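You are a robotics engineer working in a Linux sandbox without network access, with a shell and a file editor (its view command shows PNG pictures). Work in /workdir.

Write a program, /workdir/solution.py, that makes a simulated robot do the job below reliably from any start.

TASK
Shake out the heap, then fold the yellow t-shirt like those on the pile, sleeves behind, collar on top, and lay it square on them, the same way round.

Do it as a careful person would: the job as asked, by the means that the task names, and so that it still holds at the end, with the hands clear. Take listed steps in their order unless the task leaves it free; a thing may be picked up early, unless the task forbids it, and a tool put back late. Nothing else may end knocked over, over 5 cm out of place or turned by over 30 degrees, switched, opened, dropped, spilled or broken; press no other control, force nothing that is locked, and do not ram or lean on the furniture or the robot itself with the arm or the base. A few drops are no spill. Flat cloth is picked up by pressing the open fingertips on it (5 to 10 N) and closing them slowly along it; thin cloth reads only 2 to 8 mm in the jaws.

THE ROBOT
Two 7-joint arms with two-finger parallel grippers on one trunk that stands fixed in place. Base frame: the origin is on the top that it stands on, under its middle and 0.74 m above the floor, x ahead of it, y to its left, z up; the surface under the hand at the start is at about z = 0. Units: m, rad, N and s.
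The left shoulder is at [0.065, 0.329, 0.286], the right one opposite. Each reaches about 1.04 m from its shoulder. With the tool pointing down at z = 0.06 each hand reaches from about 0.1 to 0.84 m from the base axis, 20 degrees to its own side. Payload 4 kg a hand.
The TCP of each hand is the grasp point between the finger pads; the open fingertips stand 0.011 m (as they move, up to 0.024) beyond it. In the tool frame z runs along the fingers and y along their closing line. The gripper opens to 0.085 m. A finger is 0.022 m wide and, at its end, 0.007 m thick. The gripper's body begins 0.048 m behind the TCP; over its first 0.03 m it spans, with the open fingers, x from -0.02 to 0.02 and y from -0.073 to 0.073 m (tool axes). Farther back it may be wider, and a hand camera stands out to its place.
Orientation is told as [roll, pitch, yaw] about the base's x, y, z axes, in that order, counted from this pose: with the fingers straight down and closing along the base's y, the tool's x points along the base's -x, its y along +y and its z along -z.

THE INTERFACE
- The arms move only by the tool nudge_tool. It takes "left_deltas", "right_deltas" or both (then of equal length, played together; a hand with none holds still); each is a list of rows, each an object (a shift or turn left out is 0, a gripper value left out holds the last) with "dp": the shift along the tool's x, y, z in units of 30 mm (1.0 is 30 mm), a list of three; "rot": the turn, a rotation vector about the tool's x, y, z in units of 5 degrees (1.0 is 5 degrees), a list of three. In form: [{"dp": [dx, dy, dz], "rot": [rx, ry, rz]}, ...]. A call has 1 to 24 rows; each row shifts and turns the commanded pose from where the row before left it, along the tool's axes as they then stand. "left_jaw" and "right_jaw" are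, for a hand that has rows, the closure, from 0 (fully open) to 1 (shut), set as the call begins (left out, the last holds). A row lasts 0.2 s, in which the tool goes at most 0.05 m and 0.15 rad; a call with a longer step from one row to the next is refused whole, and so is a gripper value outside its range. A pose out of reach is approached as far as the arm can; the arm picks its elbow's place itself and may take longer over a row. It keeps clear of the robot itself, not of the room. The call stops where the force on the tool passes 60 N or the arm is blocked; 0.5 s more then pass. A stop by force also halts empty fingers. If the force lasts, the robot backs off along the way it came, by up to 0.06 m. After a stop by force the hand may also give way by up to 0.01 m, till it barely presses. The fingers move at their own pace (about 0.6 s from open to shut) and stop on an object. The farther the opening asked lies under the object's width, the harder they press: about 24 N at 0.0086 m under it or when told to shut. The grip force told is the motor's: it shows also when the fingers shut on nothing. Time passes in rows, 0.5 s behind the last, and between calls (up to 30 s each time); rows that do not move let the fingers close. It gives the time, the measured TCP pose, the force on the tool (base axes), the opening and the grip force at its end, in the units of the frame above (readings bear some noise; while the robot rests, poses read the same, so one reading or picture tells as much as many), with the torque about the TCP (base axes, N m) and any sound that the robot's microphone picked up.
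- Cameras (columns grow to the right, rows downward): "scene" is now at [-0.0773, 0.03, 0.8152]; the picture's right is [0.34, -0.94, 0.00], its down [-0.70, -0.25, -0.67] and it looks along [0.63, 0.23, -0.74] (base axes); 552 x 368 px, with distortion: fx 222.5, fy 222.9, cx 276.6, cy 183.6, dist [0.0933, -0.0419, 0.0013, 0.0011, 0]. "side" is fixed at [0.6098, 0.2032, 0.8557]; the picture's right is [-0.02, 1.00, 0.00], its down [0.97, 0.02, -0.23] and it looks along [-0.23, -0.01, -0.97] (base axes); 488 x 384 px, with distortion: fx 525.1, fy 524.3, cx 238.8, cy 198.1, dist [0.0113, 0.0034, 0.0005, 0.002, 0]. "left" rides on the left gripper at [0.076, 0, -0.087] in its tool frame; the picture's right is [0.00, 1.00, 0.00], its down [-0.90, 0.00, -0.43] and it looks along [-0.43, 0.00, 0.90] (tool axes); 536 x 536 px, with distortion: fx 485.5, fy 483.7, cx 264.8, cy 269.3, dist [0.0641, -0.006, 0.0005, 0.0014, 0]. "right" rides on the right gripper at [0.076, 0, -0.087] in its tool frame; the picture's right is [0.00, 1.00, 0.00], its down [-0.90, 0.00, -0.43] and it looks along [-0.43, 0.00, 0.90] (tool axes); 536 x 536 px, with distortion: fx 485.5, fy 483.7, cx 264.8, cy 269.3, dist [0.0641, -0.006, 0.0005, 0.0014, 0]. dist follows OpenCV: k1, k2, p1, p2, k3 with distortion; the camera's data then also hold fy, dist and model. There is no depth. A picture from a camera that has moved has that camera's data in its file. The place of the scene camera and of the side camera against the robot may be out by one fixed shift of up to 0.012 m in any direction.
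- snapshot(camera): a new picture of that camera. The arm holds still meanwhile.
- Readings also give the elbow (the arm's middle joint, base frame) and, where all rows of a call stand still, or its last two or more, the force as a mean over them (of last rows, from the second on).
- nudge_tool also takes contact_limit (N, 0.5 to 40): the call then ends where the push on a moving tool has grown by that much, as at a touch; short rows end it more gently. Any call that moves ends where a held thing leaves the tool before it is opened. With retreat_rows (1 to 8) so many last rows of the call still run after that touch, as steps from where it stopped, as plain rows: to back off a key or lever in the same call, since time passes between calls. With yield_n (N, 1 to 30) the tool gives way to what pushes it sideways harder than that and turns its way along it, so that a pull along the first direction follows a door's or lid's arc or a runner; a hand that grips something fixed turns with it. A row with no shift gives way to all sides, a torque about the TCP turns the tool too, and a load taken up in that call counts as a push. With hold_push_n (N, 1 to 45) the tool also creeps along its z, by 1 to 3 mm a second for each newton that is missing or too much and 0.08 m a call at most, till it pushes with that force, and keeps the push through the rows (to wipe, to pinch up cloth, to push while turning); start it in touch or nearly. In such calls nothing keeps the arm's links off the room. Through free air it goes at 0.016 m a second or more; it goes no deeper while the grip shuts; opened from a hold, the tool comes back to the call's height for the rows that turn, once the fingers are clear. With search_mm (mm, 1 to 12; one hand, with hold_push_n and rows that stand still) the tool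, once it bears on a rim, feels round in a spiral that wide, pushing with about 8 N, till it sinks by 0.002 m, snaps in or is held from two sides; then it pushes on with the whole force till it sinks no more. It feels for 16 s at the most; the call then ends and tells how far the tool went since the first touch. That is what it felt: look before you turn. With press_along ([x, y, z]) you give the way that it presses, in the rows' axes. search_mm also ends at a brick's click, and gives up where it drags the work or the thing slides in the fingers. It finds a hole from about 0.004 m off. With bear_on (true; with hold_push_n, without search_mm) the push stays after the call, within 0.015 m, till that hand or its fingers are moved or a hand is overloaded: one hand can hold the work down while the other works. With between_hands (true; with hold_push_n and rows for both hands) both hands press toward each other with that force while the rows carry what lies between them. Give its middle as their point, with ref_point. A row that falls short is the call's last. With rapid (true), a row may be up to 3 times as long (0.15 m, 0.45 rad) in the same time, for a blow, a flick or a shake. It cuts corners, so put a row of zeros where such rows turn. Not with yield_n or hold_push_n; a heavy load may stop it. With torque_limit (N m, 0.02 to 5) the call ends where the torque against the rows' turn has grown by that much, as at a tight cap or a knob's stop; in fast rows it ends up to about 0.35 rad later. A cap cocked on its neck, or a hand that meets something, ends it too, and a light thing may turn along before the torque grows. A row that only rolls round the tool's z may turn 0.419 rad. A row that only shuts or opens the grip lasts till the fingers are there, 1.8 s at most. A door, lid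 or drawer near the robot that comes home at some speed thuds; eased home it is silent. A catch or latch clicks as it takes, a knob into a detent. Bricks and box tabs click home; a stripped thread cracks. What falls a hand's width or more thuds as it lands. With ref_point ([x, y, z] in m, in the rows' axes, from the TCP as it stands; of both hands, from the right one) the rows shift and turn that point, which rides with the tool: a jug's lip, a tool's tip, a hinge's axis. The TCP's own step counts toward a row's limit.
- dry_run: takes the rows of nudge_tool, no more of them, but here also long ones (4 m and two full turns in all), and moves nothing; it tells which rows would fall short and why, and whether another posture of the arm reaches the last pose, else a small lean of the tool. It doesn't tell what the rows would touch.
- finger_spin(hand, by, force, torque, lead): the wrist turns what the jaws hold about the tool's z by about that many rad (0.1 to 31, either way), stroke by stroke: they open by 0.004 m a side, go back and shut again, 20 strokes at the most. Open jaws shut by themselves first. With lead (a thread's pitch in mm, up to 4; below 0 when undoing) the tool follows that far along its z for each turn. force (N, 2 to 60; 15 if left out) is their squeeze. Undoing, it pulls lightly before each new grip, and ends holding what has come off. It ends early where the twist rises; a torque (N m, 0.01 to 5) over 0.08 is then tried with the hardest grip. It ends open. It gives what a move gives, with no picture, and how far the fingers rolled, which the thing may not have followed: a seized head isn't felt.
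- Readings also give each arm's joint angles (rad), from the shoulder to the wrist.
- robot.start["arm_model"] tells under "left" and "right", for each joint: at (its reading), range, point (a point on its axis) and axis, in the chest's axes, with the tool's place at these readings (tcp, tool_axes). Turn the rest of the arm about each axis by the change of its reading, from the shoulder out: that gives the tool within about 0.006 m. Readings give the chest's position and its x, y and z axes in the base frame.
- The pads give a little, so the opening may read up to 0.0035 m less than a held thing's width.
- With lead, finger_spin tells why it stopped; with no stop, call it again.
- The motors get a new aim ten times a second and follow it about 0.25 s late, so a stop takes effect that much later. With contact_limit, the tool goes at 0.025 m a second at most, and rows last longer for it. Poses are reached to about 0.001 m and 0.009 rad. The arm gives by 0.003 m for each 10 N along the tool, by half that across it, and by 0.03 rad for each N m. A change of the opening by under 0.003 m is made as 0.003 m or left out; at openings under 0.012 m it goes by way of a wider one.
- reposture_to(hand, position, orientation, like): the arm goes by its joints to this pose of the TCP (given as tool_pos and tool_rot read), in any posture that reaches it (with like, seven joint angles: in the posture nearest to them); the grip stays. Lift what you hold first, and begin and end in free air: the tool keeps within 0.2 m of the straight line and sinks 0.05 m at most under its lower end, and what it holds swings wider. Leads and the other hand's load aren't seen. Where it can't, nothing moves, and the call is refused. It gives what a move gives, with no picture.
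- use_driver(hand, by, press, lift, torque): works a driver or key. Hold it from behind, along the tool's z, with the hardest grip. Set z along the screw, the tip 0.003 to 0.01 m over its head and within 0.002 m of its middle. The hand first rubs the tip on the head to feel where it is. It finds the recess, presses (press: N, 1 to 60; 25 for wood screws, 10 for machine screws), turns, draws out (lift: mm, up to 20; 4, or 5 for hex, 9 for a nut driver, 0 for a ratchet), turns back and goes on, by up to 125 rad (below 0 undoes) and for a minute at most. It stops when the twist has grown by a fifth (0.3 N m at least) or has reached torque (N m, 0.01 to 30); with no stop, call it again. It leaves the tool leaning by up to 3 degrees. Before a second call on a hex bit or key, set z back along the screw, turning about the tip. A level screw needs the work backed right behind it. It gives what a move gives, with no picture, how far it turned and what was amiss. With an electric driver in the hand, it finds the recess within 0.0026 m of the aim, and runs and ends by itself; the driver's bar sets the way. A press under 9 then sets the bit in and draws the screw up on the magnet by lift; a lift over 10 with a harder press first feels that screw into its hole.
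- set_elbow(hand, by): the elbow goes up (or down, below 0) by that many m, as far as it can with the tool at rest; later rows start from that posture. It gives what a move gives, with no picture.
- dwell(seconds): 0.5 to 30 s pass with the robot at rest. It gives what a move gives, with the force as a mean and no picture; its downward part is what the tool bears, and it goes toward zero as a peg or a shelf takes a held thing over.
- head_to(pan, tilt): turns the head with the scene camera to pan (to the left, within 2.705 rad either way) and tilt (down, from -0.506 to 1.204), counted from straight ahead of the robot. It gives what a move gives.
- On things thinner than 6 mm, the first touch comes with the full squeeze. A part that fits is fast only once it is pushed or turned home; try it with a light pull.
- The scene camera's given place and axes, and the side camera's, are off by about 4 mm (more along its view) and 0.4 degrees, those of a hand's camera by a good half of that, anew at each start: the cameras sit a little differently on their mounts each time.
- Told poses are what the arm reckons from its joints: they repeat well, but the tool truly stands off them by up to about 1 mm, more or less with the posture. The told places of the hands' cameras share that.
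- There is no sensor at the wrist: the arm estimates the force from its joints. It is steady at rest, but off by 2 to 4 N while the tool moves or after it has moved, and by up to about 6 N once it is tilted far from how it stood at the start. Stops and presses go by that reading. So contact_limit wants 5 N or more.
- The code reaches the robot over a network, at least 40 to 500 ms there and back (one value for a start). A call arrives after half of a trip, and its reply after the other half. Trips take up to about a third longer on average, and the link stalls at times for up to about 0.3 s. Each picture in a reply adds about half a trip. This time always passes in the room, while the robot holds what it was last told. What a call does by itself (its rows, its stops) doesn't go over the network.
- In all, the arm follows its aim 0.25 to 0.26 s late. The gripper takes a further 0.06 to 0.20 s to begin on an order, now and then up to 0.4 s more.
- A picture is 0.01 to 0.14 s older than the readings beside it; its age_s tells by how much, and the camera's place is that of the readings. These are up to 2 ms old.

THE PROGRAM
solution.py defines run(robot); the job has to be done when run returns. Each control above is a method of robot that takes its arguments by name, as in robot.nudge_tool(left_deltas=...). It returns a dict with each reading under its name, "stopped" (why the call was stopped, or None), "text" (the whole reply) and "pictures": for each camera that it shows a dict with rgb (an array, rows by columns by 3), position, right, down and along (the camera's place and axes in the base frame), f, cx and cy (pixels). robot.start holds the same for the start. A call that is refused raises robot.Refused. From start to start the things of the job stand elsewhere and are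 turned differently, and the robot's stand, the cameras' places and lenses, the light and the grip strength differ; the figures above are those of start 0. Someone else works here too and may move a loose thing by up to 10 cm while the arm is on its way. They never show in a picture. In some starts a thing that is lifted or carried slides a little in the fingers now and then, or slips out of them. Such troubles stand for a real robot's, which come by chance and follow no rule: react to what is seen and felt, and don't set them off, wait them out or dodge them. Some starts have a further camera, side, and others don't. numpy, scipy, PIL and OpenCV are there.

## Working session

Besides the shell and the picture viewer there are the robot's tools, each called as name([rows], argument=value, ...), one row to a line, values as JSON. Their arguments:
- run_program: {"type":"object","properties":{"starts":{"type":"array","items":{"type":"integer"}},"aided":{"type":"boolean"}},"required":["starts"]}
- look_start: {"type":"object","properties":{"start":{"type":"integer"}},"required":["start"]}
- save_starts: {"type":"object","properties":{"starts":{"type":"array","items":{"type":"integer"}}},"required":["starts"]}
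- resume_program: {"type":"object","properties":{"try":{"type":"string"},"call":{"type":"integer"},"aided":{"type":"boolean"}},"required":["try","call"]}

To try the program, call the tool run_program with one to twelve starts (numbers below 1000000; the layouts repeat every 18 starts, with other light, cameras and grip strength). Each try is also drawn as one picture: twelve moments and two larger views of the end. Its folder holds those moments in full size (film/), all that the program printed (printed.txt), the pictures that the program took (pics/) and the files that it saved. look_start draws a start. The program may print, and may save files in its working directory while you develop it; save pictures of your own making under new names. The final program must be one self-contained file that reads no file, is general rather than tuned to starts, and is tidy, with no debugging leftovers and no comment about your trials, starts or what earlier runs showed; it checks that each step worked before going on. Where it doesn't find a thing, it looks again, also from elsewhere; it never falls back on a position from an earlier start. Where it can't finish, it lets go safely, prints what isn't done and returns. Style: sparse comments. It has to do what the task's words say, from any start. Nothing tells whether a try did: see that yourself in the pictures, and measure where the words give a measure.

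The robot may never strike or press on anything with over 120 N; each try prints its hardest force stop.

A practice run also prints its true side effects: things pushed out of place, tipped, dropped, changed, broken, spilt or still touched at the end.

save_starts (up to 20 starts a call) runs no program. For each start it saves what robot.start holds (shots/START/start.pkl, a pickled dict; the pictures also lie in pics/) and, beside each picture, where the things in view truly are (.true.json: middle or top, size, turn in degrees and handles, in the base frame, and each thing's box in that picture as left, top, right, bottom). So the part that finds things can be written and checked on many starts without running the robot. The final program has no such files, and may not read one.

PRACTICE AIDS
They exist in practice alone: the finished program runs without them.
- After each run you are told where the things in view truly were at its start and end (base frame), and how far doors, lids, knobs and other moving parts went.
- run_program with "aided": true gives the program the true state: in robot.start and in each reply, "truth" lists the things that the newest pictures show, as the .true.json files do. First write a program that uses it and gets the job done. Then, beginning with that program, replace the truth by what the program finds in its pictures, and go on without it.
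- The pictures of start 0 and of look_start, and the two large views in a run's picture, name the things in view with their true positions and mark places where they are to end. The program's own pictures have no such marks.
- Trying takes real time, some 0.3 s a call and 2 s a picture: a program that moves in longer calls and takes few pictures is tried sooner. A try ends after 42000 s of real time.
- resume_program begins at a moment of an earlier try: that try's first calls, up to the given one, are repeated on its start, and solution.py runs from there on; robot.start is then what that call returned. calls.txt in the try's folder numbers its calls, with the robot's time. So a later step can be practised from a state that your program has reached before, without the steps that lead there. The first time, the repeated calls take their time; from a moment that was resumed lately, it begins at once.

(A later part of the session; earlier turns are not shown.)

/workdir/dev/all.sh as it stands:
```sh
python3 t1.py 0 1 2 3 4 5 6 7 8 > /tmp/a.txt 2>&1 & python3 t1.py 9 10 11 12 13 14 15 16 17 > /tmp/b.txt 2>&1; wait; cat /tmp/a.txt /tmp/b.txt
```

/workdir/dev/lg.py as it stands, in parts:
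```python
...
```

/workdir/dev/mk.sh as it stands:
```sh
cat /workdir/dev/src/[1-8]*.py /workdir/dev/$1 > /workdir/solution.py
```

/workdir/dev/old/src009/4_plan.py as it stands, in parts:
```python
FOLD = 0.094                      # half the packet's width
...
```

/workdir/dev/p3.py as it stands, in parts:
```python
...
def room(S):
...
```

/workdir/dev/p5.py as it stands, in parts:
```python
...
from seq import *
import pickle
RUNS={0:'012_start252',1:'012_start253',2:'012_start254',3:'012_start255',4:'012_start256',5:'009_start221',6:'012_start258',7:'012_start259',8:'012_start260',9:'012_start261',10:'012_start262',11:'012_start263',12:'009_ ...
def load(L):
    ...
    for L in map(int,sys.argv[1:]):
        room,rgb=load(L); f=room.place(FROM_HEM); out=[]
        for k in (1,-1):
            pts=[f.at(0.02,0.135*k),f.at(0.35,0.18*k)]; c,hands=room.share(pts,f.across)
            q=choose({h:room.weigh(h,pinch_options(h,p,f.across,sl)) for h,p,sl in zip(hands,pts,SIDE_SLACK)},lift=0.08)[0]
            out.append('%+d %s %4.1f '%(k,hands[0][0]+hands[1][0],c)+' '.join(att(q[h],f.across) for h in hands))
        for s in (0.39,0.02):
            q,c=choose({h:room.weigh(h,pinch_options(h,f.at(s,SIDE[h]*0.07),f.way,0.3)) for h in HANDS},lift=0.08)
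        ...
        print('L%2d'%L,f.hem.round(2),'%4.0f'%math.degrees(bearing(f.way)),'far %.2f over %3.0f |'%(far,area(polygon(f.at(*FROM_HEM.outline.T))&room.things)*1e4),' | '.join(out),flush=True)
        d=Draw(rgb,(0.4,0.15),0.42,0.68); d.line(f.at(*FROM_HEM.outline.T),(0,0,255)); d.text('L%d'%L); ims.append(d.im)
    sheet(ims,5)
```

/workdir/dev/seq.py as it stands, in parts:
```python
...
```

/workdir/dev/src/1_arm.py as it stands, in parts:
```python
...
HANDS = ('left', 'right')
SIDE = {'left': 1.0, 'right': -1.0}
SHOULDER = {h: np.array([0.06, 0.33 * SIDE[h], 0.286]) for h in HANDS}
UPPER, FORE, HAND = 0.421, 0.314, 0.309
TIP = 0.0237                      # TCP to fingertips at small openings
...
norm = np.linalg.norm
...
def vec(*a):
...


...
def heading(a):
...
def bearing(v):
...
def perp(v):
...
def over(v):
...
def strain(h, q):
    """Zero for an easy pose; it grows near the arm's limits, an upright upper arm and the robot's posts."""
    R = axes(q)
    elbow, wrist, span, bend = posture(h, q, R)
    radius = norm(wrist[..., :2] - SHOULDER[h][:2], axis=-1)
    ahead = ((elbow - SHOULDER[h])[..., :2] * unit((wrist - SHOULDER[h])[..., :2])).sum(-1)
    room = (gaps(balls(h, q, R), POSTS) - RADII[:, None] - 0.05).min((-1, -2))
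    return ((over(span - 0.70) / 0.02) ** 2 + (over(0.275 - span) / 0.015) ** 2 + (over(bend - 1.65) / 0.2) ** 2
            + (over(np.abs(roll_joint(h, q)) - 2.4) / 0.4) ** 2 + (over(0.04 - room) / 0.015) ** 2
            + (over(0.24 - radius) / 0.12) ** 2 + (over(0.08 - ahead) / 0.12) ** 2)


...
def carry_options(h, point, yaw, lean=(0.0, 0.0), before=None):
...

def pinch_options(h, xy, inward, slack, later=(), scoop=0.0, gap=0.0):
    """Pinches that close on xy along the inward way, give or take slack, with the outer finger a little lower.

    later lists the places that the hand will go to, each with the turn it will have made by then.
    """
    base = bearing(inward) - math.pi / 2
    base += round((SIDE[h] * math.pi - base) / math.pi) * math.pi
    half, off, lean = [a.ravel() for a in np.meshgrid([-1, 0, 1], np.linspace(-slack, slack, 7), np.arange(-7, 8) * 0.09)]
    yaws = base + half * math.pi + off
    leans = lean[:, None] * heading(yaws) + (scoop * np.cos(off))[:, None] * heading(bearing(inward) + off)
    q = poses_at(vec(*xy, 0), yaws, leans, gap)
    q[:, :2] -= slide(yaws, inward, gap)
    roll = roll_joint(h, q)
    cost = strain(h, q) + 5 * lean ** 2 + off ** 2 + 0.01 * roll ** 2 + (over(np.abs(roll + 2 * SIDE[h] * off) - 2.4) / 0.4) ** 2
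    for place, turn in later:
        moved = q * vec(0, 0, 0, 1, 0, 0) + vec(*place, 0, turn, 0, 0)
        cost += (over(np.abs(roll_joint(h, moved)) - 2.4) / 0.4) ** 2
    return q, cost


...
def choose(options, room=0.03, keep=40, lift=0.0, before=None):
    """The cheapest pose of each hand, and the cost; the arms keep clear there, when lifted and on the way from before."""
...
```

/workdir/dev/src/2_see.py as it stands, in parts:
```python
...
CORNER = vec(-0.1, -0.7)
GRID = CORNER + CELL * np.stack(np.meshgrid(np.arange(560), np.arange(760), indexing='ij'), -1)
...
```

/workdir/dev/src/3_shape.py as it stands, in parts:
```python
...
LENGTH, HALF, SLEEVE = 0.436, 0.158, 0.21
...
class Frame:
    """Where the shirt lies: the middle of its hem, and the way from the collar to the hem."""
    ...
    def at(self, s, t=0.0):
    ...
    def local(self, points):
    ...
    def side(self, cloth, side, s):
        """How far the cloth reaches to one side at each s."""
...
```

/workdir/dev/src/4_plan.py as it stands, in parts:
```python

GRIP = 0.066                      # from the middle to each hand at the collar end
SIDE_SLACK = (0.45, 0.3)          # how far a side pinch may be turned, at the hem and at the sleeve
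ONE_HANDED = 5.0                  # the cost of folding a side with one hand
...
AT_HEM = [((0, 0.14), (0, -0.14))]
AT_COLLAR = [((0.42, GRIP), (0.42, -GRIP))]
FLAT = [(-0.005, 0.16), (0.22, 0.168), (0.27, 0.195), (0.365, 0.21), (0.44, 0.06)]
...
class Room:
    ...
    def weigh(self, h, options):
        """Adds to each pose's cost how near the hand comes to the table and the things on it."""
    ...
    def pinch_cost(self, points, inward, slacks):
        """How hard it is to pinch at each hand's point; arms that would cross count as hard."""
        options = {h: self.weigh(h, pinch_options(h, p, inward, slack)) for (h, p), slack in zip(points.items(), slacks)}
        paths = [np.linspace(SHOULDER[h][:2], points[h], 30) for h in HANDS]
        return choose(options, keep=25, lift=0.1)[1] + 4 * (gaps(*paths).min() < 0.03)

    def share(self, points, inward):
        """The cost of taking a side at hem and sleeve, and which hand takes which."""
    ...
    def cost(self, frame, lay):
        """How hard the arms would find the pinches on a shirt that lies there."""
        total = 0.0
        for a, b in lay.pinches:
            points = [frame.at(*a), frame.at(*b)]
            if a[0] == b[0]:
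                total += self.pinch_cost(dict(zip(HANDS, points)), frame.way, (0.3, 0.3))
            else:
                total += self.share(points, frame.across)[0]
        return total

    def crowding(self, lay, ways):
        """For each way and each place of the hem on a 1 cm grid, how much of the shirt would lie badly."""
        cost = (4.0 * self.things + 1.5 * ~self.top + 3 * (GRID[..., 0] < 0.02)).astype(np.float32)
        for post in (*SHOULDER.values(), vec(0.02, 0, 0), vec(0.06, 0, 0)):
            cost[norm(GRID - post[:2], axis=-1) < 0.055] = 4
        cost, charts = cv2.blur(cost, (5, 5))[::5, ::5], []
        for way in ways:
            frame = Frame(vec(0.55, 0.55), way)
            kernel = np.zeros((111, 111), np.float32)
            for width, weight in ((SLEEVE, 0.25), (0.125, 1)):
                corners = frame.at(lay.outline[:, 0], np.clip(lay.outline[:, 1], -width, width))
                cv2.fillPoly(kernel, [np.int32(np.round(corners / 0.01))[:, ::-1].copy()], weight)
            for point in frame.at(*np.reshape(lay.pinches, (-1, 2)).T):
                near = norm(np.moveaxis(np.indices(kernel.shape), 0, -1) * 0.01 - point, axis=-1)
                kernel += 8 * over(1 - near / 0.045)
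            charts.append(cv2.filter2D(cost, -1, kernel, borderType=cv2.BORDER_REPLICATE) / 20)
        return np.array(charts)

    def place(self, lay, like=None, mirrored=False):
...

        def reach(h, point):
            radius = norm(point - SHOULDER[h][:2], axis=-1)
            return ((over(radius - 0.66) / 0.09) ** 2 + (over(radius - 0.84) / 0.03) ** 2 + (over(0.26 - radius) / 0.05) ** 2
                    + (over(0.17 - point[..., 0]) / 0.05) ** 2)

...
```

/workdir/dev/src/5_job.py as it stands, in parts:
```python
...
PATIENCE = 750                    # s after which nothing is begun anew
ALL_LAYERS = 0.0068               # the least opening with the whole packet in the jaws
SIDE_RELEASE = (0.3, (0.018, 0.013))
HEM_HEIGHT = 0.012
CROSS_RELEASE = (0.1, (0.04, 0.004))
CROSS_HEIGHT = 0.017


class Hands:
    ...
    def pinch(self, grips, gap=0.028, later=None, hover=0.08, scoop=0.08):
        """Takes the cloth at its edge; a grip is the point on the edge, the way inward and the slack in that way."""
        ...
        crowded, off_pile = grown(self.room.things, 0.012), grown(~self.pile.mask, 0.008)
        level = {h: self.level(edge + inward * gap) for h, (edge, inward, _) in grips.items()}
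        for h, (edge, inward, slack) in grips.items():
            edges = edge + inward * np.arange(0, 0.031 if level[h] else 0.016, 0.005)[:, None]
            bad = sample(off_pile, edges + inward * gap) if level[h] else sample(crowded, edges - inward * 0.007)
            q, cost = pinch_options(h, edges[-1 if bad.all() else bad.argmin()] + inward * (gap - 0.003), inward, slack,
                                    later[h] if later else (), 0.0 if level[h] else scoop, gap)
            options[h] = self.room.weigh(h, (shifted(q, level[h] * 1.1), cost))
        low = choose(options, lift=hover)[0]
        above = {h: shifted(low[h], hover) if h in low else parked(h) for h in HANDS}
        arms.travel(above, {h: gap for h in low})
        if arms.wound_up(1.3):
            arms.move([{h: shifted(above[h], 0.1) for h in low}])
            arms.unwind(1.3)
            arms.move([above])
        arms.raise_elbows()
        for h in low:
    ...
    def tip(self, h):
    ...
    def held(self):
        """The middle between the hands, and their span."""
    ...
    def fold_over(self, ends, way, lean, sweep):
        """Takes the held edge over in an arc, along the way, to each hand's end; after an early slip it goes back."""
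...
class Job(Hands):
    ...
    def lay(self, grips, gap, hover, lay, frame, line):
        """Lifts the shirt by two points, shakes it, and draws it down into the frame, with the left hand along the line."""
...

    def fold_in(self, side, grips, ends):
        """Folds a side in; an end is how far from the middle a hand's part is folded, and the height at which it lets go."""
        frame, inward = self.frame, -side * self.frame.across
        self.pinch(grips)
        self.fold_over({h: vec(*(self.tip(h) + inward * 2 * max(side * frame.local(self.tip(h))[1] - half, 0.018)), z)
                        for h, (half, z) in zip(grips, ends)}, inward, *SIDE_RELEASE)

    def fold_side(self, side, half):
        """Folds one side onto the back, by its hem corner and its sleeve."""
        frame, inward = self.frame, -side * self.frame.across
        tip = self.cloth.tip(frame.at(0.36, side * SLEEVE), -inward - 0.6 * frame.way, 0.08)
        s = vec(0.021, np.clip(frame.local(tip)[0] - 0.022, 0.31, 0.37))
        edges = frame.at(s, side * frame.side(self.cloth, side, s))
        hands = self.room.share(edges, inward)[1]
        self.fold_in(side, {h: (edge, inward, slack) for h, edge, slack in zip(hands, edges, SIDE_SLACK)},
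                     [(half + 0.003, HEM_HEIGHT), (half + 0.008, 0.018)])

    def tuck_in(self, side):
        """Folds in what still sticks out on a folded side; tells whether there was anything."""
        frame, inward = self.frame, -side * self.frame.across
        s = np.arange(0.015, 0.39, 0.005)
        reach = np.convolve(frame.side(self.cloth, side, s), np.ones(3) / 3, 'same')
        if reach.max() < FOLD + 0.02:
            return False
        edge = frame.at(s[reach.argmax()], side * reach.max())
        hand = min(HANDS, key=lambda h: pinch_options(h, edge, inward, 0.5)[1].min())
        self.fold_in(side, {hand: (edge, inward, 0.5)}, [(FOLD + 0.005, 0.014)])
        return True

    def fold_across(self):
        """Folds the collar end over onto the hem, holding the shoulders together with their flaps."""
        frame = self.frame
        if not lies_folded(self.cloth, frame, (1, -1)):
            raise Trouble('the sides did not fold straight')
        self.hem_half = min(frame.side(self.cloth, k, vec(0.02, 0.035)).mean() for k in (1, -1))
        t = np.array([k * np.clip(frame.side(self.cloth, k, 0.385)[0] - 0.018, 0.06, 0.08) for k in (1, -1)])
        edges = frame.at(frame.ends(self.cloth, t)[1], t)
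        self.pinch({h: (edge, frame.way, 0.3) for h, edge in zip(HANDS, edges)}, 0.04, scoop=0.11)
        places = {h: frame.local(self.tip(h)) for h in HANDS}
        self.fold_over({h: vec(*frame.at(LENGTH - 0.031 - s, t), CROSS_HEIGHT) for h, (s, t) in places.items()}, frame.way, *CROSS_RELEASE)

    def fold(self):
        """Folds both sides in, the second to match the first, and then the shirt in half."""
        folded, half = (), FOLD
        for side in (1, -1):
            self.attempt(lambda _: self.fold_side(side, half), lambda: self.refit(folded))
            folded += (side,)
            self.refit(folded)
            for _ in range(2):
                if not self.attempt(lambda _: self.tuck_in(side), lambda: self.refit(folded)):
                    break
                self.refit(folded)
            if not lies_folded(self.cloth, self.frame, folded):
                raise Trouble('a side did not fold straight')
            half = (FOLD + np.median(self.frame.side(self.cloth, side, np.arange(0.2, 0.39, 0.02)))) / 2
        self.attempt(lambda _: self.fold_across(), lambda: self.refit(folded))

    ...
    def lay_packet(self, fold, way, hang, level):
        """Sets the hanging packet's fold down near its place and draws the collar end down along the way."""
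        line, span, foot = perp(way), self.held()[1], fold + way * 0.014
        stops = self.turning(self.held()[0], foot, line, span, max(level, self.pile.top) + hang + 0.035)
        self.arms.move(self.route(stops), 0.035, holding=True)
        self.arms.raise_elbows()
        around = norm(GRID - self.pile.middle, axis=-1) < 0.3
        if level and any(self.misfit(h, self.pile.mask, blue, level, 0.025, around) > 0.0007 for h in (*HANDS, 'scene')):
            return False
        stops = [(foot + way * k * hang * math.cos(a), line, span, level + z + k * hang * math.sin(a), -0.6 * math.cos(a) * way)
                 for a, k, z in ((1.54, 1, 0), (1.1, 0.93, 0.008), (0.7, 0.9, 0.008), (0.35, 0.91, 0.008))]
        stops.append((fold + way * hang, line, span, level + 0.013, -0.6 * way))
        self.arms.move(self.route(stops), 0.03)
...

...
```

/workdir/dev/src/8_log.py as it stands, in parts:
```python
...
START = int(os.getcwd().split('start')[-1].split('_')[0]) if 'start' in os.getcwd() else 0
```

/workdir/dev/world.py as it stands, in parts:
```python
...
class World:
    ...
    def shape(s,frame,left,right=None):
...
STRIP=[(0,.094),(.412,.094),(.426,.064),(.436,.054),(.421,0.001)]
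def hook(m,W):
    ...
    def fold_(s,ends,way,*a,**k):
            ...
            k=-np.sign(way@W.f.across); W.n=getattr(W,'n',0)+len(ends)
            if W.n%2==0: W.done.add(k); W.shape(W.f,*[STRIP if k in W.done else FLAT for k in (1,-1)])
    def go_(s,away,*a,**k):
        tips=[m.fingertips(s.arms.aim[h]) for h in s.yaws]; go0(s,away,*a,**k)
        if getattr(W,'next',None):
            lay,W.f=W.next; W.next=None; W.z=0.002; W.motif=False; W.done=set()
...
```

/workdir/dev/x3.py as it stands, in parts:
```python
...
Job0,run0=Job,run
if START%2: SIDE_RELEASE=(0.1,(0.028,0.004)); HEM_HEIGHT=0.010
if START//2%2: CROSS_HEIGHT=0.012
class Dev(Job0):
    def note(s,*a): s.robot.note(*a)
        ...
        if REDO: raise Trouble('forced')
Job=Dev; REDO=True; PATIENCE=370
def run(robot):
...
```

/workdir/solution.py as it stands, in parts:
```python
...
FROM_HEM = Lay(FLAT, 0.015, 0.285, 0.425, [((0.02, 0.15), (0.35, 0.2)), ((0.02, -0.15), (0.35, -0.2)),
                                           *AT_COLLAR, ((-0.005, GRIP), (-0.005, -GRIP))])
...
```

```bash
cd /workdir/dev; python3 - <<'E'
def sub(p,pairs):
    s=open(p).read()
    for a,b in pairs:
        assert s.count(a)==1,(p,a,s.count(a)); s=s.replace(a,b)
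    open(p,'w').write(s)
sub('src/1_arm.py',[
("(over(0.275 - span) / 0.015)","(over(0.265 - span) / 0.012)"),
("""    half, off, lean = [a.ravel() for a in np.meshgrid([-1, 0, 1], np.linspace(-slack, slack, 7), np.arange(-7, 8) * 0.09)]
""","""    half, off, lean, dip = [a.ravel() for a in np.meshgrid([-1, 0, 1], np.linspace(-slack, slack, 7), np.arange(-7, 8) * 0.09,
                                                           np.unique([scoop, scoop / 2]))]
"""),
("(scoop * np.cos(off))[:, None] * heading(bearing(inward) + off)","dip[:, None] * heading(bearing(inward) + off)"),
("""    cost = strain(h, q) + 5 * lean ** 2 + off ** 2 + 0.01 * roll ** 2 + (over(np.abs(roll + 2 * SIDE[h] * off) - 2.4) / 0.4) ** 2
""","""    cost = (strain(h, q) + 5 * lean ** 2 + 20 * lean ** 4 + 2 * off ** 2 + 8 * (scoop - dip) + 0.01 * roll ** 2
            + (over(np.abs(roll + 2 * SIDE[h] * off) - 2.4) / 0.4) ** 2)
"""),
])
sub('src/4_plan.py',[
("GRIP = 0.066 ","GRIP = 0.069 "),
("((0.42, GRIP), (0.42, -GRIP))","((0.43, GRIP), (0.43, -GRIP))"),
("((SLEEVE, 0.25), (0.125, 1))","((SLEEVE, 0.3), (0.125, 1))"),
("choose(options, keep=25, lift=0.1)","choose(options, 0.02, 25, 0.1)"),
])
sub('src/5_job.py',[
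("ALL_LAYERS = 0.0068 ","ALL_LAYERS = 0.0057 "),
("low = choose(options, lift=hover)[0]","low = choose(options, 0.02, lift=hover)[0]"),
("""    def fold_in(self, side, grips, ends):
        \"\"\"Folds a side in; an end is how far from the middle a hand's part is folded, and the height at which it lets go.\"\"\"
        frame, inward = self.frame, -side * self.frame.across
        self.pinch(grips)
        self.fold_over({h: vec(*(self.tip(h) + inward * 2 * max(side * frame.local(self.tip(h))[1] - half, 0.018)), z)
                        for h, (half, z) in zip(grips, ends)}, inward, *SIDE_RELEASE)
""","""    def fold_in(self, side, half, parts):
        \"\"\"Folds a side in to the half width; each hand's part is the s at which it pinches, and its slack.\"\"\"
        frame, inward, ends = self.frame, -side * self.frame.across, {}
        self.pinch({h: (frame.at(s, side * frame.side(self.cloth, side, s)[0]), inward, slack) for h, (s, slack) in parts.items()})
        for h in parts:
            s, t = frame.local(self.tip(h))
            s, line, z = (min(s, 0.024), half - 0.003, HEM_HEIGHT) if s < 0.08 else (s, half + 0.009, 0.018)
            ends[h] = vec(*frame.at(s, t - side * 2 * max(side * t - line, 0.018)), z)
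        self.fold_over(ends, inward, *SIDE_RELEASE)
"""),
("""        edges = frame.at(s, side * frame.side(self.cloth, side, s))
        hands = self.room.share(edges, inward)[1]
        self.fold_in(side, {h: (edge, inward, slack) for h, edge, slack in zip(hands, edges, SIDE_SLACK)},
                     [(half + 0.003, HEM_HEIGHT), (half + 0.008, 0.018)])
""","""        hands = self.room.share(frame.at(s, side * (frame.side(self.cloth, side, s) - 0.008)), inward)[1]
        self.fold_in(side, half, dict(zip(hands, zip(s, SIDE_SLACK))))
"""),
('''        """Folds one side onto the back, by its hem corner and its sleeve."""''',
 '''        """Folds one side onto the back, by its hem corner and its sleeve; a hand that works alone takes the sleeve."""'''),
("""    def tuck_in(self, side):""","""    def tuck_in(self, side, half):"""),
("""        edge = frame.at(s[reach.argmax()], side * reach.max())
        hand = min(HANDS, key=lambda h: pinch_options(h, edge, inward, 0.5)[1].min())
        self.fold_in(side, {hand: (edge, inward, 0.5)}, [(FOLD + 0.005, 0.014)])
""","""        s = s[reach.argmax()]
        if s < 0.08:
            s = frame.local(self.cloth.tip(frame.at(s, side * reach.max()), frame.way - inward, 0.08))[0] + 0.021
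        edge = frame.at(s, side * reach.max())
        hand = min(HANDS, key=lambda h: self.room.weigh(h, pinch_options(h, edge, inward, 0.3))[1].min())
        self.fold_in(side, half, {hand: (s, 0.3)})
"""),
("self.tuck_in(side), lambda","self.tuck_in(side, half), lambda"),
("vec(*frame.at(LENGTH - 0.031 - s, t), CROSS_HEIGHT)","vec(*frame.at(LENGTH - 0.031 - s, t + SIDE[h] * STRETCH), CROSS_HEIGHT)"),
("CROSS_HEIGHT = 0.017\n","CROSS_HEIGHT = 0.015\nSTRETCH = 0.004                   # how far each hand draws a held edge outward, to keep it straight\n"),
("line, span, foot = perp(way), self.held()[1], fold + way * 0.014","line, span, foot = perp(way), self.held()[1], fold + way * 0.016"),
("        stops.append((fold + way * hang, line, span, level + 0.013, -0.6 * way))",
 "        stops.append((fold + way * (hang + 0.009), line, span + 2 * STRETCH, level + 0.013, -0.6 * way))"),
("SIDE_RELEASE = (0.3, (0.018, 0.013))\nHEM_HEIGHT = 0.012","SIDE_RELEASE = (0.2, (0.024, 0.009))\nHEM_HEIGHT = 0.011"),
])
E
cat > x4.py <<'E'
exec(open('/workdir/dev/x3.py').read().split('if START%2')[0])
E
python3 - <<'E'
s=open('/workdir/dev/x3.py').read()
a=s.index('if START%2:'); b=s.index('class Dev')
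s=s[:a]+s[b:]
s=s.replace("Job=Dev; REDO=True; PATIENCE=370","""    def fold_in(s,side,half,parts):
        if len(parts)==1 and HEM_FIRST and not s.__dict__.get('first') and side==1 and list(parts.values())[0][0]>0.25:
            parts={h:(0.021,0.3) for h in parts}
        if side==1: s.first=True
        s.note('fold_in',side,'%.3f'%half,{h:round(float(p[0]),3) for h,p in parts.items()}); Job0.fold_in(s,side,half,parts)
Job=Dev; REDO=False; PATIENCE=300
HEM_FIRST=START in (288,302,304)
if START in (284,302,286,304): ONE_HANDED=0.3""")
open('/workdir/dev/x4.py','w').write(s)
E
sh mk.sh x4.py; sed -n '/def fold(self)/,/def see_packet/p' src/5_job.py; (python3 p5.py 1 2 5 6 7 8 9 10 11 15 > /tmp/a.txt 2>&1 & (python3 p5.py 16 17 0 3 4 12 13 14) > /tmp/b.txt 2>&1; wait; cat /tmp/a.txt /tmp/b.txt)
```

```text
    def fold(self):
        """Folds both sides in, the second to match the first, and then the shirt in half."""
        folded, half = (), FOLD
        for side in (1, -1):
            self.attempt(lambda _: self.fold_side(side, half), lambda: self.refit(folded))
            folded += (side,)
            self.refit(folded)
            for _ in range(2):
                if not self.attempt(lambda _: self.tuck_in(side, half), lambda: self.refit(folded)):
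                    break
                self.refit(folded)
            if not lies_folded(self.cloth, self.frame, folded):
                raise Trouble('a side did not fold straight')
            half = (FOLD + np.median(self.frame.side(self.cloth, side, np.arange(0.2, 0.39, 0.02)))) / 2
        self.attempt(lambda _: self.fold_across(), lambda: self.refit(folded))

    def see_packet(self, near, way, slack):
L 1 [0.54 0.03]  -70 far 0.74 over  75 | +1 rl  0.5 -17/-10   0/  0 | -1 rl  0.6   0/  0  11/ 15 |  0.7   0/  0  11/ 10 |  0.2   0/ 10   0/ -5
L 2 [ 0.59 -0.04]  -70 far 0.74 over  42 | +1 rl  0.8 -17/-15   0/  0 | -1 rl  0.0   0/  0   0/  0 |  0.1   0/  5   0/  5 |  0.2   0/  5   0/-10
L 5 [0.55 0.06]  -30 far 0.75 over   0 | +1 rl  0.7  17/-15   0/  0 | -1 lr  0.0   0/  0   0/  0 |  0.9 -17/ 15   0/ -5 |  0.2   0/ 10   0/ -5
L 6 [ 0.6  -0.02]  -30 far 0.73 over  16 | +1 rl  0.3   9/-10   0/  0 | -1 rl  0.0   0/  0   0/  0 |  0.2   0/ 10   0/ -5 |  0.2   0/ 10   0/ -5
L 7 [ 0.55 -0.04]  -30 far 0.68 over  24 | +1 rl  0.0   0/  0   0/  0 | -1 rl  0.0   0/  0   0/  0 |  0.8 -17/ 15   0/ -5 |  0.3   0/ 10   0/ -5
L 8 [ 0.61 -0.05]  -30 far 0.73 over  42 | +1 rl  0.2   0/-10   0/  0 | -1 rl  0.0   0/  0   0/  0 |  0.2   0/ 10   0/ -5 |  0.2   0/  0   0/  5
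L 9 [0.48 0.02]  -50 far 0.68 over  45 | +1 rl  0.0   0/  0   0/  0 | -1 lr  0.3   0/  0   0/-15 |  3.1  17/ 10  11/ -5 |  0.2   0/ 10   0/ -5
L10 [ 0.65 -0.01]  -20 far 0.77 over   7 | +1 rl  0.7  17/-15   0/  0 | -1 rl  0.0   0/  0   0/  0 |  0.2   0/ 10   0/ -5 |  0.1   0/  0   0/  0
L11 [ 0.62 -0.05]  -30 far 0.73 over   1 | +1 rl  0.3   9/-10   0/  0 | -1 rl  0.0   0/  0   0/  0 |  0.2   0/ 10   0/ -5 |  0.2   0/  0   0/  5
L15 [ 0.62 -0.02]  -10 far 0.72 over  19 | +1 rl  0.1   0/ -5   0/  0 | -1 rl  0.0   0/  0   0/  0 |  0.3   0/  5   0/-10 |  0.1   0/  0   0/  0
L16 [ 0.62 -0.02]  -20 far 0.74 over  33 | +1 rl  1.8  -9/ -5   0/  0 | -1 rl  0.0   0/  0   0/  0 |  0.3  -6/ 10   0/ -5 |  0.1   0/  0   0/  0
L17 [ 0.58 -0.08]  -20 far 0.67 over   5 | +1 rl  0.0   0/  0   0/  0 | -1 rl  0.0   0/  0   0/  0 |  0.3   0/  5   0/-10 |  0.1   0/  0   0/  0
L 0 [0.61 0.16]  -30 far 0.86 over  24 | +1 ll  5.0   0/  0   0/  0 | -1 rl  0.2   0/  0   0/ 10 |  0.2   0/ 10   0/ -5 |  0.2   0/ 10   0/ -5
L 3 [0.55 0.04]  -30 far 0.73 over  16 | +1 rl  0.4  17/-10   0/  0 | -1 rl  0.0   0/  0   0/  0 |  1.0  -6/ 21   0/  0 |  0.2   0/ 10   0/ -5
L 4 [0.61 0.05]  -30 far 0.79 over   1 | +1 rl  1.5  26/-21   0/  0 | -1 rl  0.0   0/  0   0/  0 |  0.2   0/ 10   0/ -5 |  0.2   0/ 10   0/ -5
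L12 [0.61 0.09]  -30 far 0.81 over  24 | +1 rl  3.3  26/-26   0/  0 | -1 rl  0.0   0/  0   0/  0 |  0.2   0/ 10   0/ -5 |  0.2   0/ 10   0/ -5
L13 [0.62 0.05]  -30 far 0.79 over   8 | +1 rl  1.9  26/-21   0/  0 | -1 rl  0.0   0/  0   0/  0 |  0.2   0/ 10   0/ -5 |  0.2   0/ 10   0/ -5
L14 [0.54 0.  ]   60 far 0.52 over  74 | +1 lr  0.5   0/  0   0/ 15 | -1 lr  0.4  17/-10   0/  0 |  0.1  -0/  5   0/  0 |  0.2   0/ -5   0/ 10
```

```bash
cd /workdir/dev; sed -i 's/d=Draw(rgb,(0.4,0.15),0.42,0.68)/d=Draw(rgb,(0.4,0.05),0.5,0.57)/' p5.py; python3 p5.py 14 9 2 7 15 >/dev/null
```

```text
(no output)
```

View /workdir/dev/v/a.png

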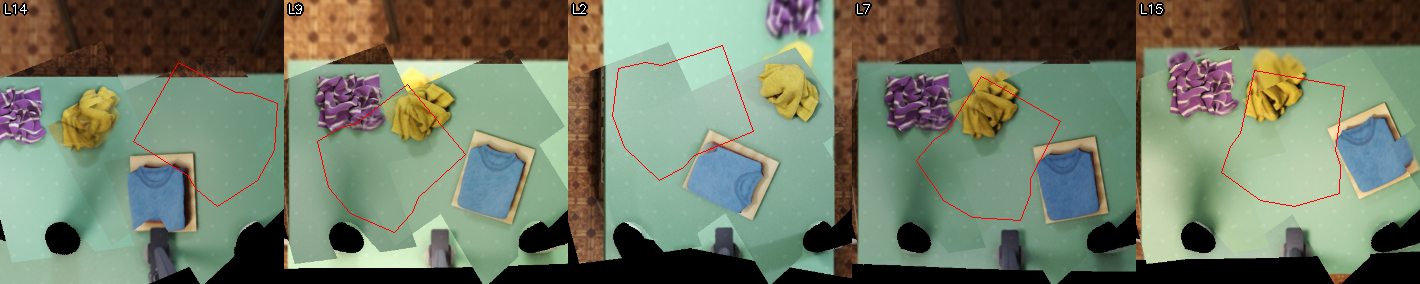

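```bash
cd /workdir/dev; cat > p6.py <<'E'
from p5 import *
import time
for L,cands in ((14,[(0.54,0.0,60),(0.55,0.12,-30),(0.56,0.2,-20),(0.55,0.16,-30)]),(9,[(0.48,0.02,-50),(0.51,0.03,-40),(0.55,0.02,-30),(0.55,0.01,-30)])):
    room,rgb=load(L); print('top x max',GRID[room.top][:,0].max(), [round(float(GRID[room.top&(abs(GRID[...,1]-y)<0.01)][:,0].max()),3) for y in (-0.3,-0.1,0.1,0.3)])
    ways=heading(np.radians(np.arange(0,360,10))); t=time.time(); crowd=room.crowding(FROM_HEM,ways); print(time.time()-t,(crowd<crowd.min()+10).sum())
    for x,y,a in cands:
        i,j=np.int32(np.round((vec(x,y)-CORNER)/0.01)); k=a//10%36; t=time.time(); c=room.cost(Frame(vec(x,y),ways[k]),FROM_HEM)
        print(L,x,y,a,'crowd %.1f cost %.1f'%(crowd[k,i,j],c),'%.2f s'%(time.time()-t))
E
python3 p6.py
```

```text
top x max 0.652 [0.65, 0.646, 0.642, 0.638]
0.2181694507598877 451
14 0.54 0.0 60 crowd 17.8 cost 1.5 0.37 s
14 0.55 0.12 -30 crowd 6.4 cost 14.0 0.05 s
14 0.56 0.2 -20 crowd 2.6 cost 17.3 0.05 s
14 0.55 0.16 -30 crowd 3.6 cost 15.8 0.26 s
top x max 0.6960000000000001 [0.694, 0.692, 0.692, 0.69]
0.21734046936035156 592
9 0.48 0.02 -50 crowd 6.1 cost 5.5 0.24 s
9 0.51 0.03 -40 crowd 5.3 cost 6.1 0.04 s
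9 0.55 0.02 -30 crowd 6.3 cost 3.4 0.24 s
9 0.55 0.01 -30 crowd 8.2 cost 2.9 0.05 s
```

```bash
cd /workdir/dev; python3 t6.py 012 fold_across 266 255 259 260 2>&1 | cut -c1-220 | head -30; grep -h -o "q\[.*\]" ../runs/01[12]_*/log.txt | python3 -c "
import sys,json,numpy as np
Q=np.array([json.loads(l[1:]) for l in sys.stdin]); print(np.sort(Q[:,3])[-30:])"; grep -h "out of reach" ../runs/012_*/log.txt | cut -c1-200 | head
```

```text
266
   68 pinch        span 136 mid   12  344 ang  -29 | z  7 off  -7 fwd   4 left -22 w 3.2 | z  9 off  21 fwd  -7 left  35 w 2.8 
   69 fold_over    span 137 mid  344  188 ang  -20 | z 18 off   6 fwd  -3 left -20 w 3.2 | z 18 off -22 fwd   7 left  34 w 2.8 
   70 let_go       span 137 mid  389  167 ang  -20 | z 85 off   6 fwd  -3 left -20 w29.9 | z 87 off -22 fwd   7 left  34 w29.9 
255
   69 pinch        span 141 mid  -22  350 ang  -26 | z  9 off -15 fwd  -2 left -32 w 3.6 | z  4 off   2 fwd   6 left   1 w 5.0 
   70 fold_over    span 144 mid  308  204 ang  -20 | z 20 off  13 fwd   1 left -30 w 3.6 | z 12 off  -4 fwd  -6 left   1 w 4.3 
   71 let_go       span 145 mid  352  184 ang  -20 | z 87 off  13 fwd   1 left -30 w29.7 | z 72 off  -4 fwd  -7 left   1 w30.4 
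259
   68 pinch        span 138 mid   19  342 ang  -34 | z  9 off -14 fwd  -1 left -31 w 2.4 | z  3 off   3 fwd   6 left   1 w 4.0 
   69 fold_over    span 142 mid  338  150 ang  -27 | z 19 off  13 fwd   1 left -30 w 2.4 | z 12 off  -4 fwd  -5 left   0 w 3.6 
   70 let_go       span 144 mid  379  125 ang  -28 | z 86 off  14 fwd   1 left -30 w30.4 | z 72 off  -3 fwd  -6 left   0 w30.4 
260
   69 pinch        span 133 mid  122  540 ang  -97 | z  7 off  14 fwd  12 left -23 w 3.2 | z  6 off -15 fwd   2 left -16 w 4.0 
   70 fold_over    span 136 mid   93  162 ang  -92 | z 23 off -13 fwd -11 left -25 w 3.2 | z 18 off  15 fwd  18 left  -0 w 3.2 
   71 let_go       span 137 mid   90  113 ang  -91 | z 89 off -15 fwd  -6 left -27 w30.0 | z 87 off  14 fwd  30 left  10 w30.4 
[2.44 2.44 2.44 2.44 2.44 2.44 2.44 2.44 2.44 2.44 2.44 2.45 2.45 2.45
 2.45 2.45 2.45 2.45 2.45 2.46 2.46 2.46 2.46 2.46 2.47 2.49 2.49 2.49
 2.49 2.5 ]
28 [59.1|1096] set_e spread/spread/lay_from_hem/lay/lay/pinch/pinch/raise_elbows 0 left hand out of reach, approached as far as the arm can: row 1
84 [177.2|3784] set_e stack/stack/attempt/attempt/logged/carry_packet/pinch/pinch/raise_elbows 0 right hand out of reach, approached as far as the arm can: row 1
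100 [209.3|4428] set_e stack/stack/attempt/attempt/logged/carry_packet/pinch/pinch/raise_elbows 0 right hand out of reach, approached as far as the arm can: row 1
132 [265.5|5888] set_e spread/spread/lay_from_collar/lay_out/lay/lay/pinch/pinch/raise_elbows 0 right hand out of reach, approached as far as the arm can: row 1
11 [28.8|109] set_e spread/spread/shake_out/lay_out/lay/lay/pinch/pinch/raise_elbows 0 right hand out of reach, approached as far as the arm can: row 1
12 [29.8|114] set_e spread/spread/shake_out/lay_out/lay/lay/pinch/pinch/raise_elbows 0 right hand out of reach, approached as far as the arm can: row 1
88 [203.1|4480] set_e stack/stack/attempt/attempt/logged/carry_packet/lay_packet/raise_elbows 0 right hand out of reach, approached as far as the arm can: row 1
117 [262.5|5268] set_e spread/spread/lay_from_collar/lay_out/lay/lay/pinch/pinch/raise_elbows 0 left hand out of reach, approached as far as the arm can: row 1
125 [280.4|6025] set_e spread/spread/lay_from_collar/lay_out/lay/lay/raise_elbows 0 left hand out of reach, approached as far as the arm can: row 1
127 [288.4|6272] nudge spread/spread/lay_from_collar/lay_out/lay/lay 23 left hand out of reach, approached as far as the arm can: row 18 (row 18: joint 1, 7 at its end (1 is at the shoulder); short by
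```

```bash
cd /workdir/dev; python3 - <<'E'
def sub(p,pairs):
    s=open(p).read()
    for a,b in pairs:
        assert s.count(a)==1,(p,a,s.count(a)); s=s.replace(a,b)
    open(p,'w').write(s)
sub('src/1_arm.py',[
("(over(0.265 - span) / 0.012)","(over(0.26 - span) / 0.01)"),
("5 * lean ** 2 + 20 * lean ** 4 + 2 * off ** 2","lean_cost(lean) + 2 * off ** 2"),
("""def pinch_options(h,""",'''def lean_cost(lean):
    return 5 * lean ** 2 + 20 * lean ** 4


def pinch_guess(h, points, inward):
    """A quick guess at the cost of many pinches, from the sideways lean that the arm's reach asks for."""
    lean = np.arange(-6, 7) * 0.1
    wrists = points[:, None] + (HAND + TIP) * np.sin(lean)[:, None] * perp(inward)[:, None]
    span = norm(wrists - SHOULDER[h][:2], axis=-1)
    cost = lean_cost(lean) + (over(span - 0.72) / 0.035) ** 2 + (over(0.25 - span) / 0.02) ** 2
    return cost.min(1) + (over(0.17 - points[:, 0]) / 0.05) ** 2


def pinch_options(h,'''),
])
s=open('src/4_plan.py').read()
a=s.index("\n        def reach(h, point):")
s=s[:a]+'''        k, i, j = np.nonzero(crowd < crowd.min() + 25)
        frames, crowd = Frame(hems[i, j], ways[k]), crowd[k, i, j]
        guess = crowd.copy()
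        for a, b in lay.pinches + [((lay.held, half), (lay.held, -half))]:
            inward = frames.way if a[0] == b[0] else frames.across
            (la, lb), (ra, rb) = [[pinch_guess(h, frames.at(*point), inward) for point in (a, b)] for h in HANDS]
            if a[0] == b[0]:
                guess += la + rb + 8 * over(-0.1 - frames.way[:, 0] * np.sign(a[1]))
            else:
                guess += np.min([la + rb, lb + ra, ONE_HANDED + la + lb, ONE_HANDED + ra + rb], 0)
        best, found = np.inf, None
        for _ in range(32):
            n = guess.argmin()
            if guess[n] > best:
                break
            frame = Frame(frames.hem[n], frames.way[n])
            drawn = frame.way * np.sign(LENGTH / 2 - lay.held)
            ends = {h: carry_options(h, vec(*frame.at(lay.held, SIDE[h] * half) + 0.04 * drawn, 0.03),
                                     SIDE[h] * math.pi, -0.5 * drawn) for h in HANDS}
            cost = max(guess[n], crowd[n] + self.cost(frame, lay) + choose({h: self.weigh(h, ends[h]) for h in HANDS})[1])
            if cost < best:
                best, found = cost, frame
            guess[(k == k[n]) & (norm(frames.hem - frame.hem, axis=1) < 0.016)] = np.inf
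        return found
'''
s=s.replace("4.0 * self.things + 1.5 * ~self.top","4.0 * self.things + 2.5 * ~self.top")
open('src/4_plan.py','w').write(s)
E
sed -i 's/room,rgb=load(L); f=room.place(FROM_HEM); out=\[\]/room,rgb=load(L); t0=time.time(); f=room.place(FROM_HEM); out=["%.0fs"%(time.time()-t0)]/; s/^import pickle/import pickle,time/; s/pts=\[f.at(0.02,0.135\*k),f.at(0.35,0.18\*k)\]/pts=[f.at(0.02,0.15*k),f.at(0.35,0.2*k)]/; s/for s in (0.39,0.02):/for s in (0.43,):/' p5.py
(python3 p5.py 1 2 5 6 7 8 9 10 11 > /tmp/a.txt 2>&1 & (python3 p5.py 15 16 17 0 3 4 12 13 14) > /tmp/b.txt 2>&1; wait; cat /tmp/a.txt /tmp/b.txt)
```

```text
L 1 [0.54 0.05]  -70 far 0.75 over  69 | 11s | +1 rl  1.0 -26/-15   0/  0 | -1 rl  1.1   0/  0  11/ 21 |  3.6   0/-15  17/ 21
L 2 [ 0.61 -0.05]  -70 far 0.75 over  25 | 31s | +1 rl  1.8 -26/-21   0/  0 | -1 rl  0.0   0/  0   0/  0 |  0.2   0/  5   0/-10
L 5 [0.54 0.07]  -30 far 0.75 over   0 | 0s | +1 rl  1.1  26/-15   0/  0 | -1 rl  0.0   0/  0   0/  0 |  3.4  -6/ 26 -11/ -5
L 6 [ 0.59 -0.01]  -30 far 0.73 over  15 | 5s | +1 rl  0.6   9/-15   0/  0 | -1 rl  0.0   0/  0   0/  0 |  0.7 -17/ 15   0/ -5
L 7 [0.55 0.01]  -30 far 0.71 over  23 | 3s | +1 rl  0.3   9/-10   0/  0 | -1 rl  0.0   0/  0   0/  0 |  2.0 -11/ 26   0/  0
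L 8 [ 0.61 -0.05]  -30 far 0.73 over  42 | 5s | +1 rl  0.4  17/-10   0/  0 | -1 rl  0.0   0/  0   0/  0 |  0.3 -11/ 10   0/ -5
L 9 [0.55 0.03]  -30 far 0.73 over  40 | 2s | +1 rl  2.2  26/-10   0/  0 | -1 rl  0.2   9/ 10   0/  0 |  1.9 -11/ 26  -6/  0
L10 [ 0.59 -0.02]  -30 far 0.73 over  10 | 6s | +1 rl  0.4  17/-10   0/  0 | -1 rl  0.0   0/  0   0/  0 |  0.7 -17/ 15   0/ -5
L11 [ 0.65 -0.03]  -20 far 0.75 over   0 | 9s | +1 rl  0.7  17/-15   0/  0 | -1 rl  0.0   0/  0  -6/  0 |  0.3 -11/  5   0/-10
L15 [ 0.61 -0.04]  -30 far 0.73 over   4 | 11s | +1 rl  0.5  17/-10   0/  0 | -1 rl  0.0   0/  0   0/  0 |  0.3 -11/ 10   0/ -5
L16 [0.5 0. ]  -50 far 0.68 over  38 | 11s | +1 rl  0.0   0/  0   0/  0 | -1 lr  0.4 -17/-10   0/-10 |  4.1  17/ 26 -17/ 10
L17 [ 0.39 -0.1 ]  -70 far 0.54 over   0 | 4s | +1 rl  0.0   0/  0   6/  0 | -1 rl  0.6   0/  0   6/ 15 |  3.9  11/ 21 -17/-21
L 0 [0.64 0.2 ]  -20 far 0.90 over  16 | 2s | +1 ll  5.0   0/  0   0/  0 | -1 rl  0.0   0/  0   0/  0 |  0.2   0/ 10   0/ -5
L 3 [0.54 0.06]  -30 far 0.74 over  15 | 0s | +1 rl  0.9  26/-15   0/  0 | -1 rl  0.0   0/  0   0/  0 |  2.5  -6/ 26 -11/  0
L 4 [0.57 0.07]  -30 far 0.77 over   1 | 6s | +1 rl  1.7  26/-21   0/  0 | -1 rl  0.0   0/  0   0/  0 |  1.0   0/ 21   0/  0
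L12 [0.61 0.09]  -30 far 0.81 over  24 | 0s | +1 rl  4.6  26/-31   0/  0 | -1 rl  0.0   0/  0   0/  0 |  0.2   0/ 10   0/ -5
L13 [0.6  0.06]  -30 far 0.78 over   8 | 5s | +1 rl  2.3  26/-26   0/  0 | -1 rl  0.1   0/  5   0/  0 |  0.5   0/ 15   0/  0
L14 [0.57 0.2 ]  -20 far 0.85 over  22 | 8s | +1 ll  5.0   0/  0   0/  0 | -1 lr  0.6   9/ 10  -6/ 15 | 10.1   0/ 21  17/-36
```

```bash
cd /workdir/dev; cat > p6.py <<'E'
from p5 import *
import time
for L,cands in ((14,[(0.57,0.2,-20),(0.55,0.12,-30),(0.56,0.2,-20),(0.55,0.16,-30),(0.54,0.14,-30)]),(17,[(0.39,-0.1,-70),(0.58,-0.08,-20),(0.57,-0.08,-30),(0.58,-0.09,-30)]),(16,[(0.5,0,-50),(0.62,-0.02,-20),(0.6,-0.03,-30)])):
    room,rgb=load(L)
    ways=heading(np.radians(np.arange(0,360,10))); crowd=room.crowding(FROM_HEM,ways)
    for x,y,a in cands:
        i,j=np.int32(np.round((vec(x,y)-CORNER)/0.01)); k=a//10%36; f=Frame(vec(x,y),ways[k]); parts=[]
        for a_,b_ in FROM_HEM.pinches:
            pts=[f.at(*a_),f.at(*b_)]
            parts.append(room.pinch_cost(dict(zip(HANDS,pts)),f.way,(0.3,0.3)) if a_[0]==b_[0] else room.share(pts,f.across)[0])
        drawn=f.way; ends={h: carry_options(h, vec(*f.at(0.015, SIDE[h]*0.1425)+0.04*drawn,0.03),SIDE[h]*math.pi,-0.5*drawn) for h in HANDS}
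        print(L,x,y,a,'crowd %.1f'%crowd[k,i,j],np.round(parts,1),'ends %.1f'%choose({h:room.weigh(h,ends[h]) for h in HANDS})[1])
E
OMP_NUM_THREADS=1 python3 p6.py; env | grep -i thread
```

```text
14 0.57 0.2 -20 crowd 2.8 [ 5.   0.6 10.2  0.1] ends 0.1
14 0.55 0.12 -30 crowd 6.6 [3.7 1.7 8.5 0.1] ends 0.1
14 0.56 0.2 -20 crowd 2.6 [ 5.   0.5 11.5  0.1] ends 0.1
14 0.55 0.16 -30 crowd 3.9 [ 5.   0.3 10.4  0.1] ends 0.0
14 0.54 0.14 -30 crowd 4.2 [ 4.9  0.1 13.9  0.1] ends 0.0
17 0.39 -0.1 -70 crowd 0.1 [0.  0.6 1.8 0.1] ends 0.2
17 0.58 -0.08 -20 crowd 1.2 [0.2 0.9 0.9 0.1] ends 0.4
17 0.57 -0.08 -30 crowd 1.6 [0.  0.6 1.2 0.1] ends 0.6
17 0.58 -0.09 -30 crowd 2.5 [0.  0.9 0.7 0.2] ends 0.7
16 0.5 0 -50 crowd 4.5 [0.  0.4 2.6 0.1] ends 0.2
16 0.62 -0.02 -20 crowd 4.2 [2.  0.1 1.3 0.1] ends 0.6
16 0.6 -0.03 -30 crowd 10.7 [0.5 1.7 0.6 0.1] ends 0.7
```

```bash
cd /workdir/dev; python3 - <<'E'
p='src/4_plan.py'; s=open(p).read()
s=s.replace("total += self.pinch_cost(dict(zip(HANDS, points)), frame.way, (0.3, 0.3))","total += 1.5 * self.pinch_cost(dict(zip(HANDS, points)), frame.way, (0.3, 0.3))")
open(p,'w').write(s)
p='world.py'; s=open(p).read()
s=s.replace("            if W.n%2==0: W.done.add(k); W.shape(W.f,*[STRIP if k in W.done else FLAT for k in (1,-1)])",
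"""            if W.n%2==0: W.done.add(k); W.shape(W.f,*[STRIP if k in W.done else FLAT for k in (1,-1)])
            else:
                part=[(0,.158),(.1,.14),(.3,.094)]+STRIP[1:] if W.f.local(list(ends.values())[0][:2])[0]>0.2 else [(0,.094)]+FLAT[1:]
                W.shape(W.f,*[part if j==k else STRIP if j in W.done else FLAT for j in (1,-1)])""")
open(p,'w').write(s)
E
sed -i 's/^python3/export OMP_NUM_THREADS=1 OPENBLAS_NUM_THREADS=1; python3/' all.sh; sh mk.sh x4.py; timeout 560 sh all.sh
```

```text
0 layout 0 sim 154 s, cpu 18 s unwinds ['5', '0', '0', '1'] 
1 layout 1 sim 131 s, cpu 35 s unwinds ['3', '0', '0', '1'] 
2 layout 2 sim 142 s, cpu 51 s unwinds ['8', '0', '0', '1'] 
98 [137.9|50] nudge stack/stack/see_packet/see_packet/see_cloth/see_cloth/look/travel 10  WARN clearance 0.008
3 layout 3 sim 143 s, cpu 9 s unwinds ['8', '0', '1', '1'] 
84 [115.5|8] nudge stack/stack/attempt/attempt/logged/carry_packet/pinch/pinch 5  WARN clearance 0.012
85 [117.0|8] nudge stack/stack/attempt/attempt/logged/carry_packet/pinch/pinch 4  WARN clearance 0.011
4 layout 4 sim 141 s, cpu 28 s unwinds ['6', '0', '2', '1'] 
5 layout 5 sim 154 s, cpu 9 s unwinds ['11', '0', '2', '1'] 
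6 layout 6 sim 141 s, cpu 26 s unwinds ['6', '0', '1', '1'] 
7 layout 7 sim 136 s, cpu 16 s unwinds ['3', '0', '2', '1'] 
8 layout 8 sim 146 s, cpu 20 s unwinds ['6', '0', '2', '1'] 
9 layout 9 sim 145 s, cpu 13 s unwinds ['6', '0', '4', '1'] 
10 layout 10 sim 138 s, cpu 30 s unwinds ['3', '0', '3', '1'] 
11 layout 11 sim 142 s, cpu 29 s unwinds ['5', '0', '2', '1'] 
12 layout 12 sim 153 s, cpu 10 s unwinds ['6', '0', '2', '1'] 
13 layout 13 sim 138 s, cpu 23 s unwinds ['6', '0', '1', '1'] 
83 [111.7|21] nudge stack/stack/attempt/attempt/logged/carry_packet/pinch/pinch 5  WARN clearance 0.011
84 [113.2|21] nudge stack/stack/attempt/attempt/logged/carry_packet/pinch/pinch 4  WARN clearance 0.011
14 layout 14 sim 138 s, cpu 22 s unwinds ['6', '0', '0', '1'] 
82 [112.1|21] nudge stack/stack/attempt/attempt/logged/carry_packet/pinch/pinch 5  WARN clearance 0.011
83 [113.6|21] nudge stack/stack/attempt/attempt/logged/carry_packet/pinch/pinch 4  WARN clearance 0.011
15 layout 15 sim 145 s, cpu 29 s unwinds ['7', '0', '2', '1'] 
16 layout 16 sim 141 s, cpu 20 s unwinds ['4', '0', '2', '1'] 
17 layout 17 sim 144 s, cpu 14 s unwinds ['7', '0', '2', '1'] 
```

```bash
cd /workdir/dev; sed -i 's/if guess\[n\] > best:/if guess[n] > best - 0.5:/; s/for _ in range(32):/for _ in range(24):/' src/4_plan.py; sed -i 's/^HEM_FIRST=.*/HEM_FIRST=START in (288,302)/; s/^if START in (284,302,286,304): ONE_HANDED=0.3/if START in (284,302,300): ONE_HANDED=2.0/' x4.py; sh mk.sh x4.py; OMP_NUM_THREADS=1 python3 t1.py 288 300 | cut -c1-150; grep "^# fold_in" /tmp/f_start288/log.txt /tmp/f_start300/log.txt; cp -r src old/src013
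```

```text
288 layout 0 sim 158 s, cpu 11 s unwinds ['7', '0', '0', '1'] 
300 layout 12 sim 155 s, cpu 8 s unwinds ['7', '0', '1', '1'] 
/tmp/f_start288/log.txt:# fold_in 1 0.094 {'left': 0.021}
/tmp/f_start288/log.txt:# fold_in 1 0.094 {'left': 0.35}
/tmp/f_start288/log.txt:# fold_in -1 0.093 {'right': 0.021, 'left': 0.343}
/tmp/f_start300/log.txt:# fold_in 1 0.094 {'left': 0.344}
/tmp/f_start300/log.txt:# fold_in 1 0.094 {'left': 0.022}
/tmp/f_start300/log.txt:# fold_in -1 0.093 {'right': 0.021, 'left': 0.344}
```

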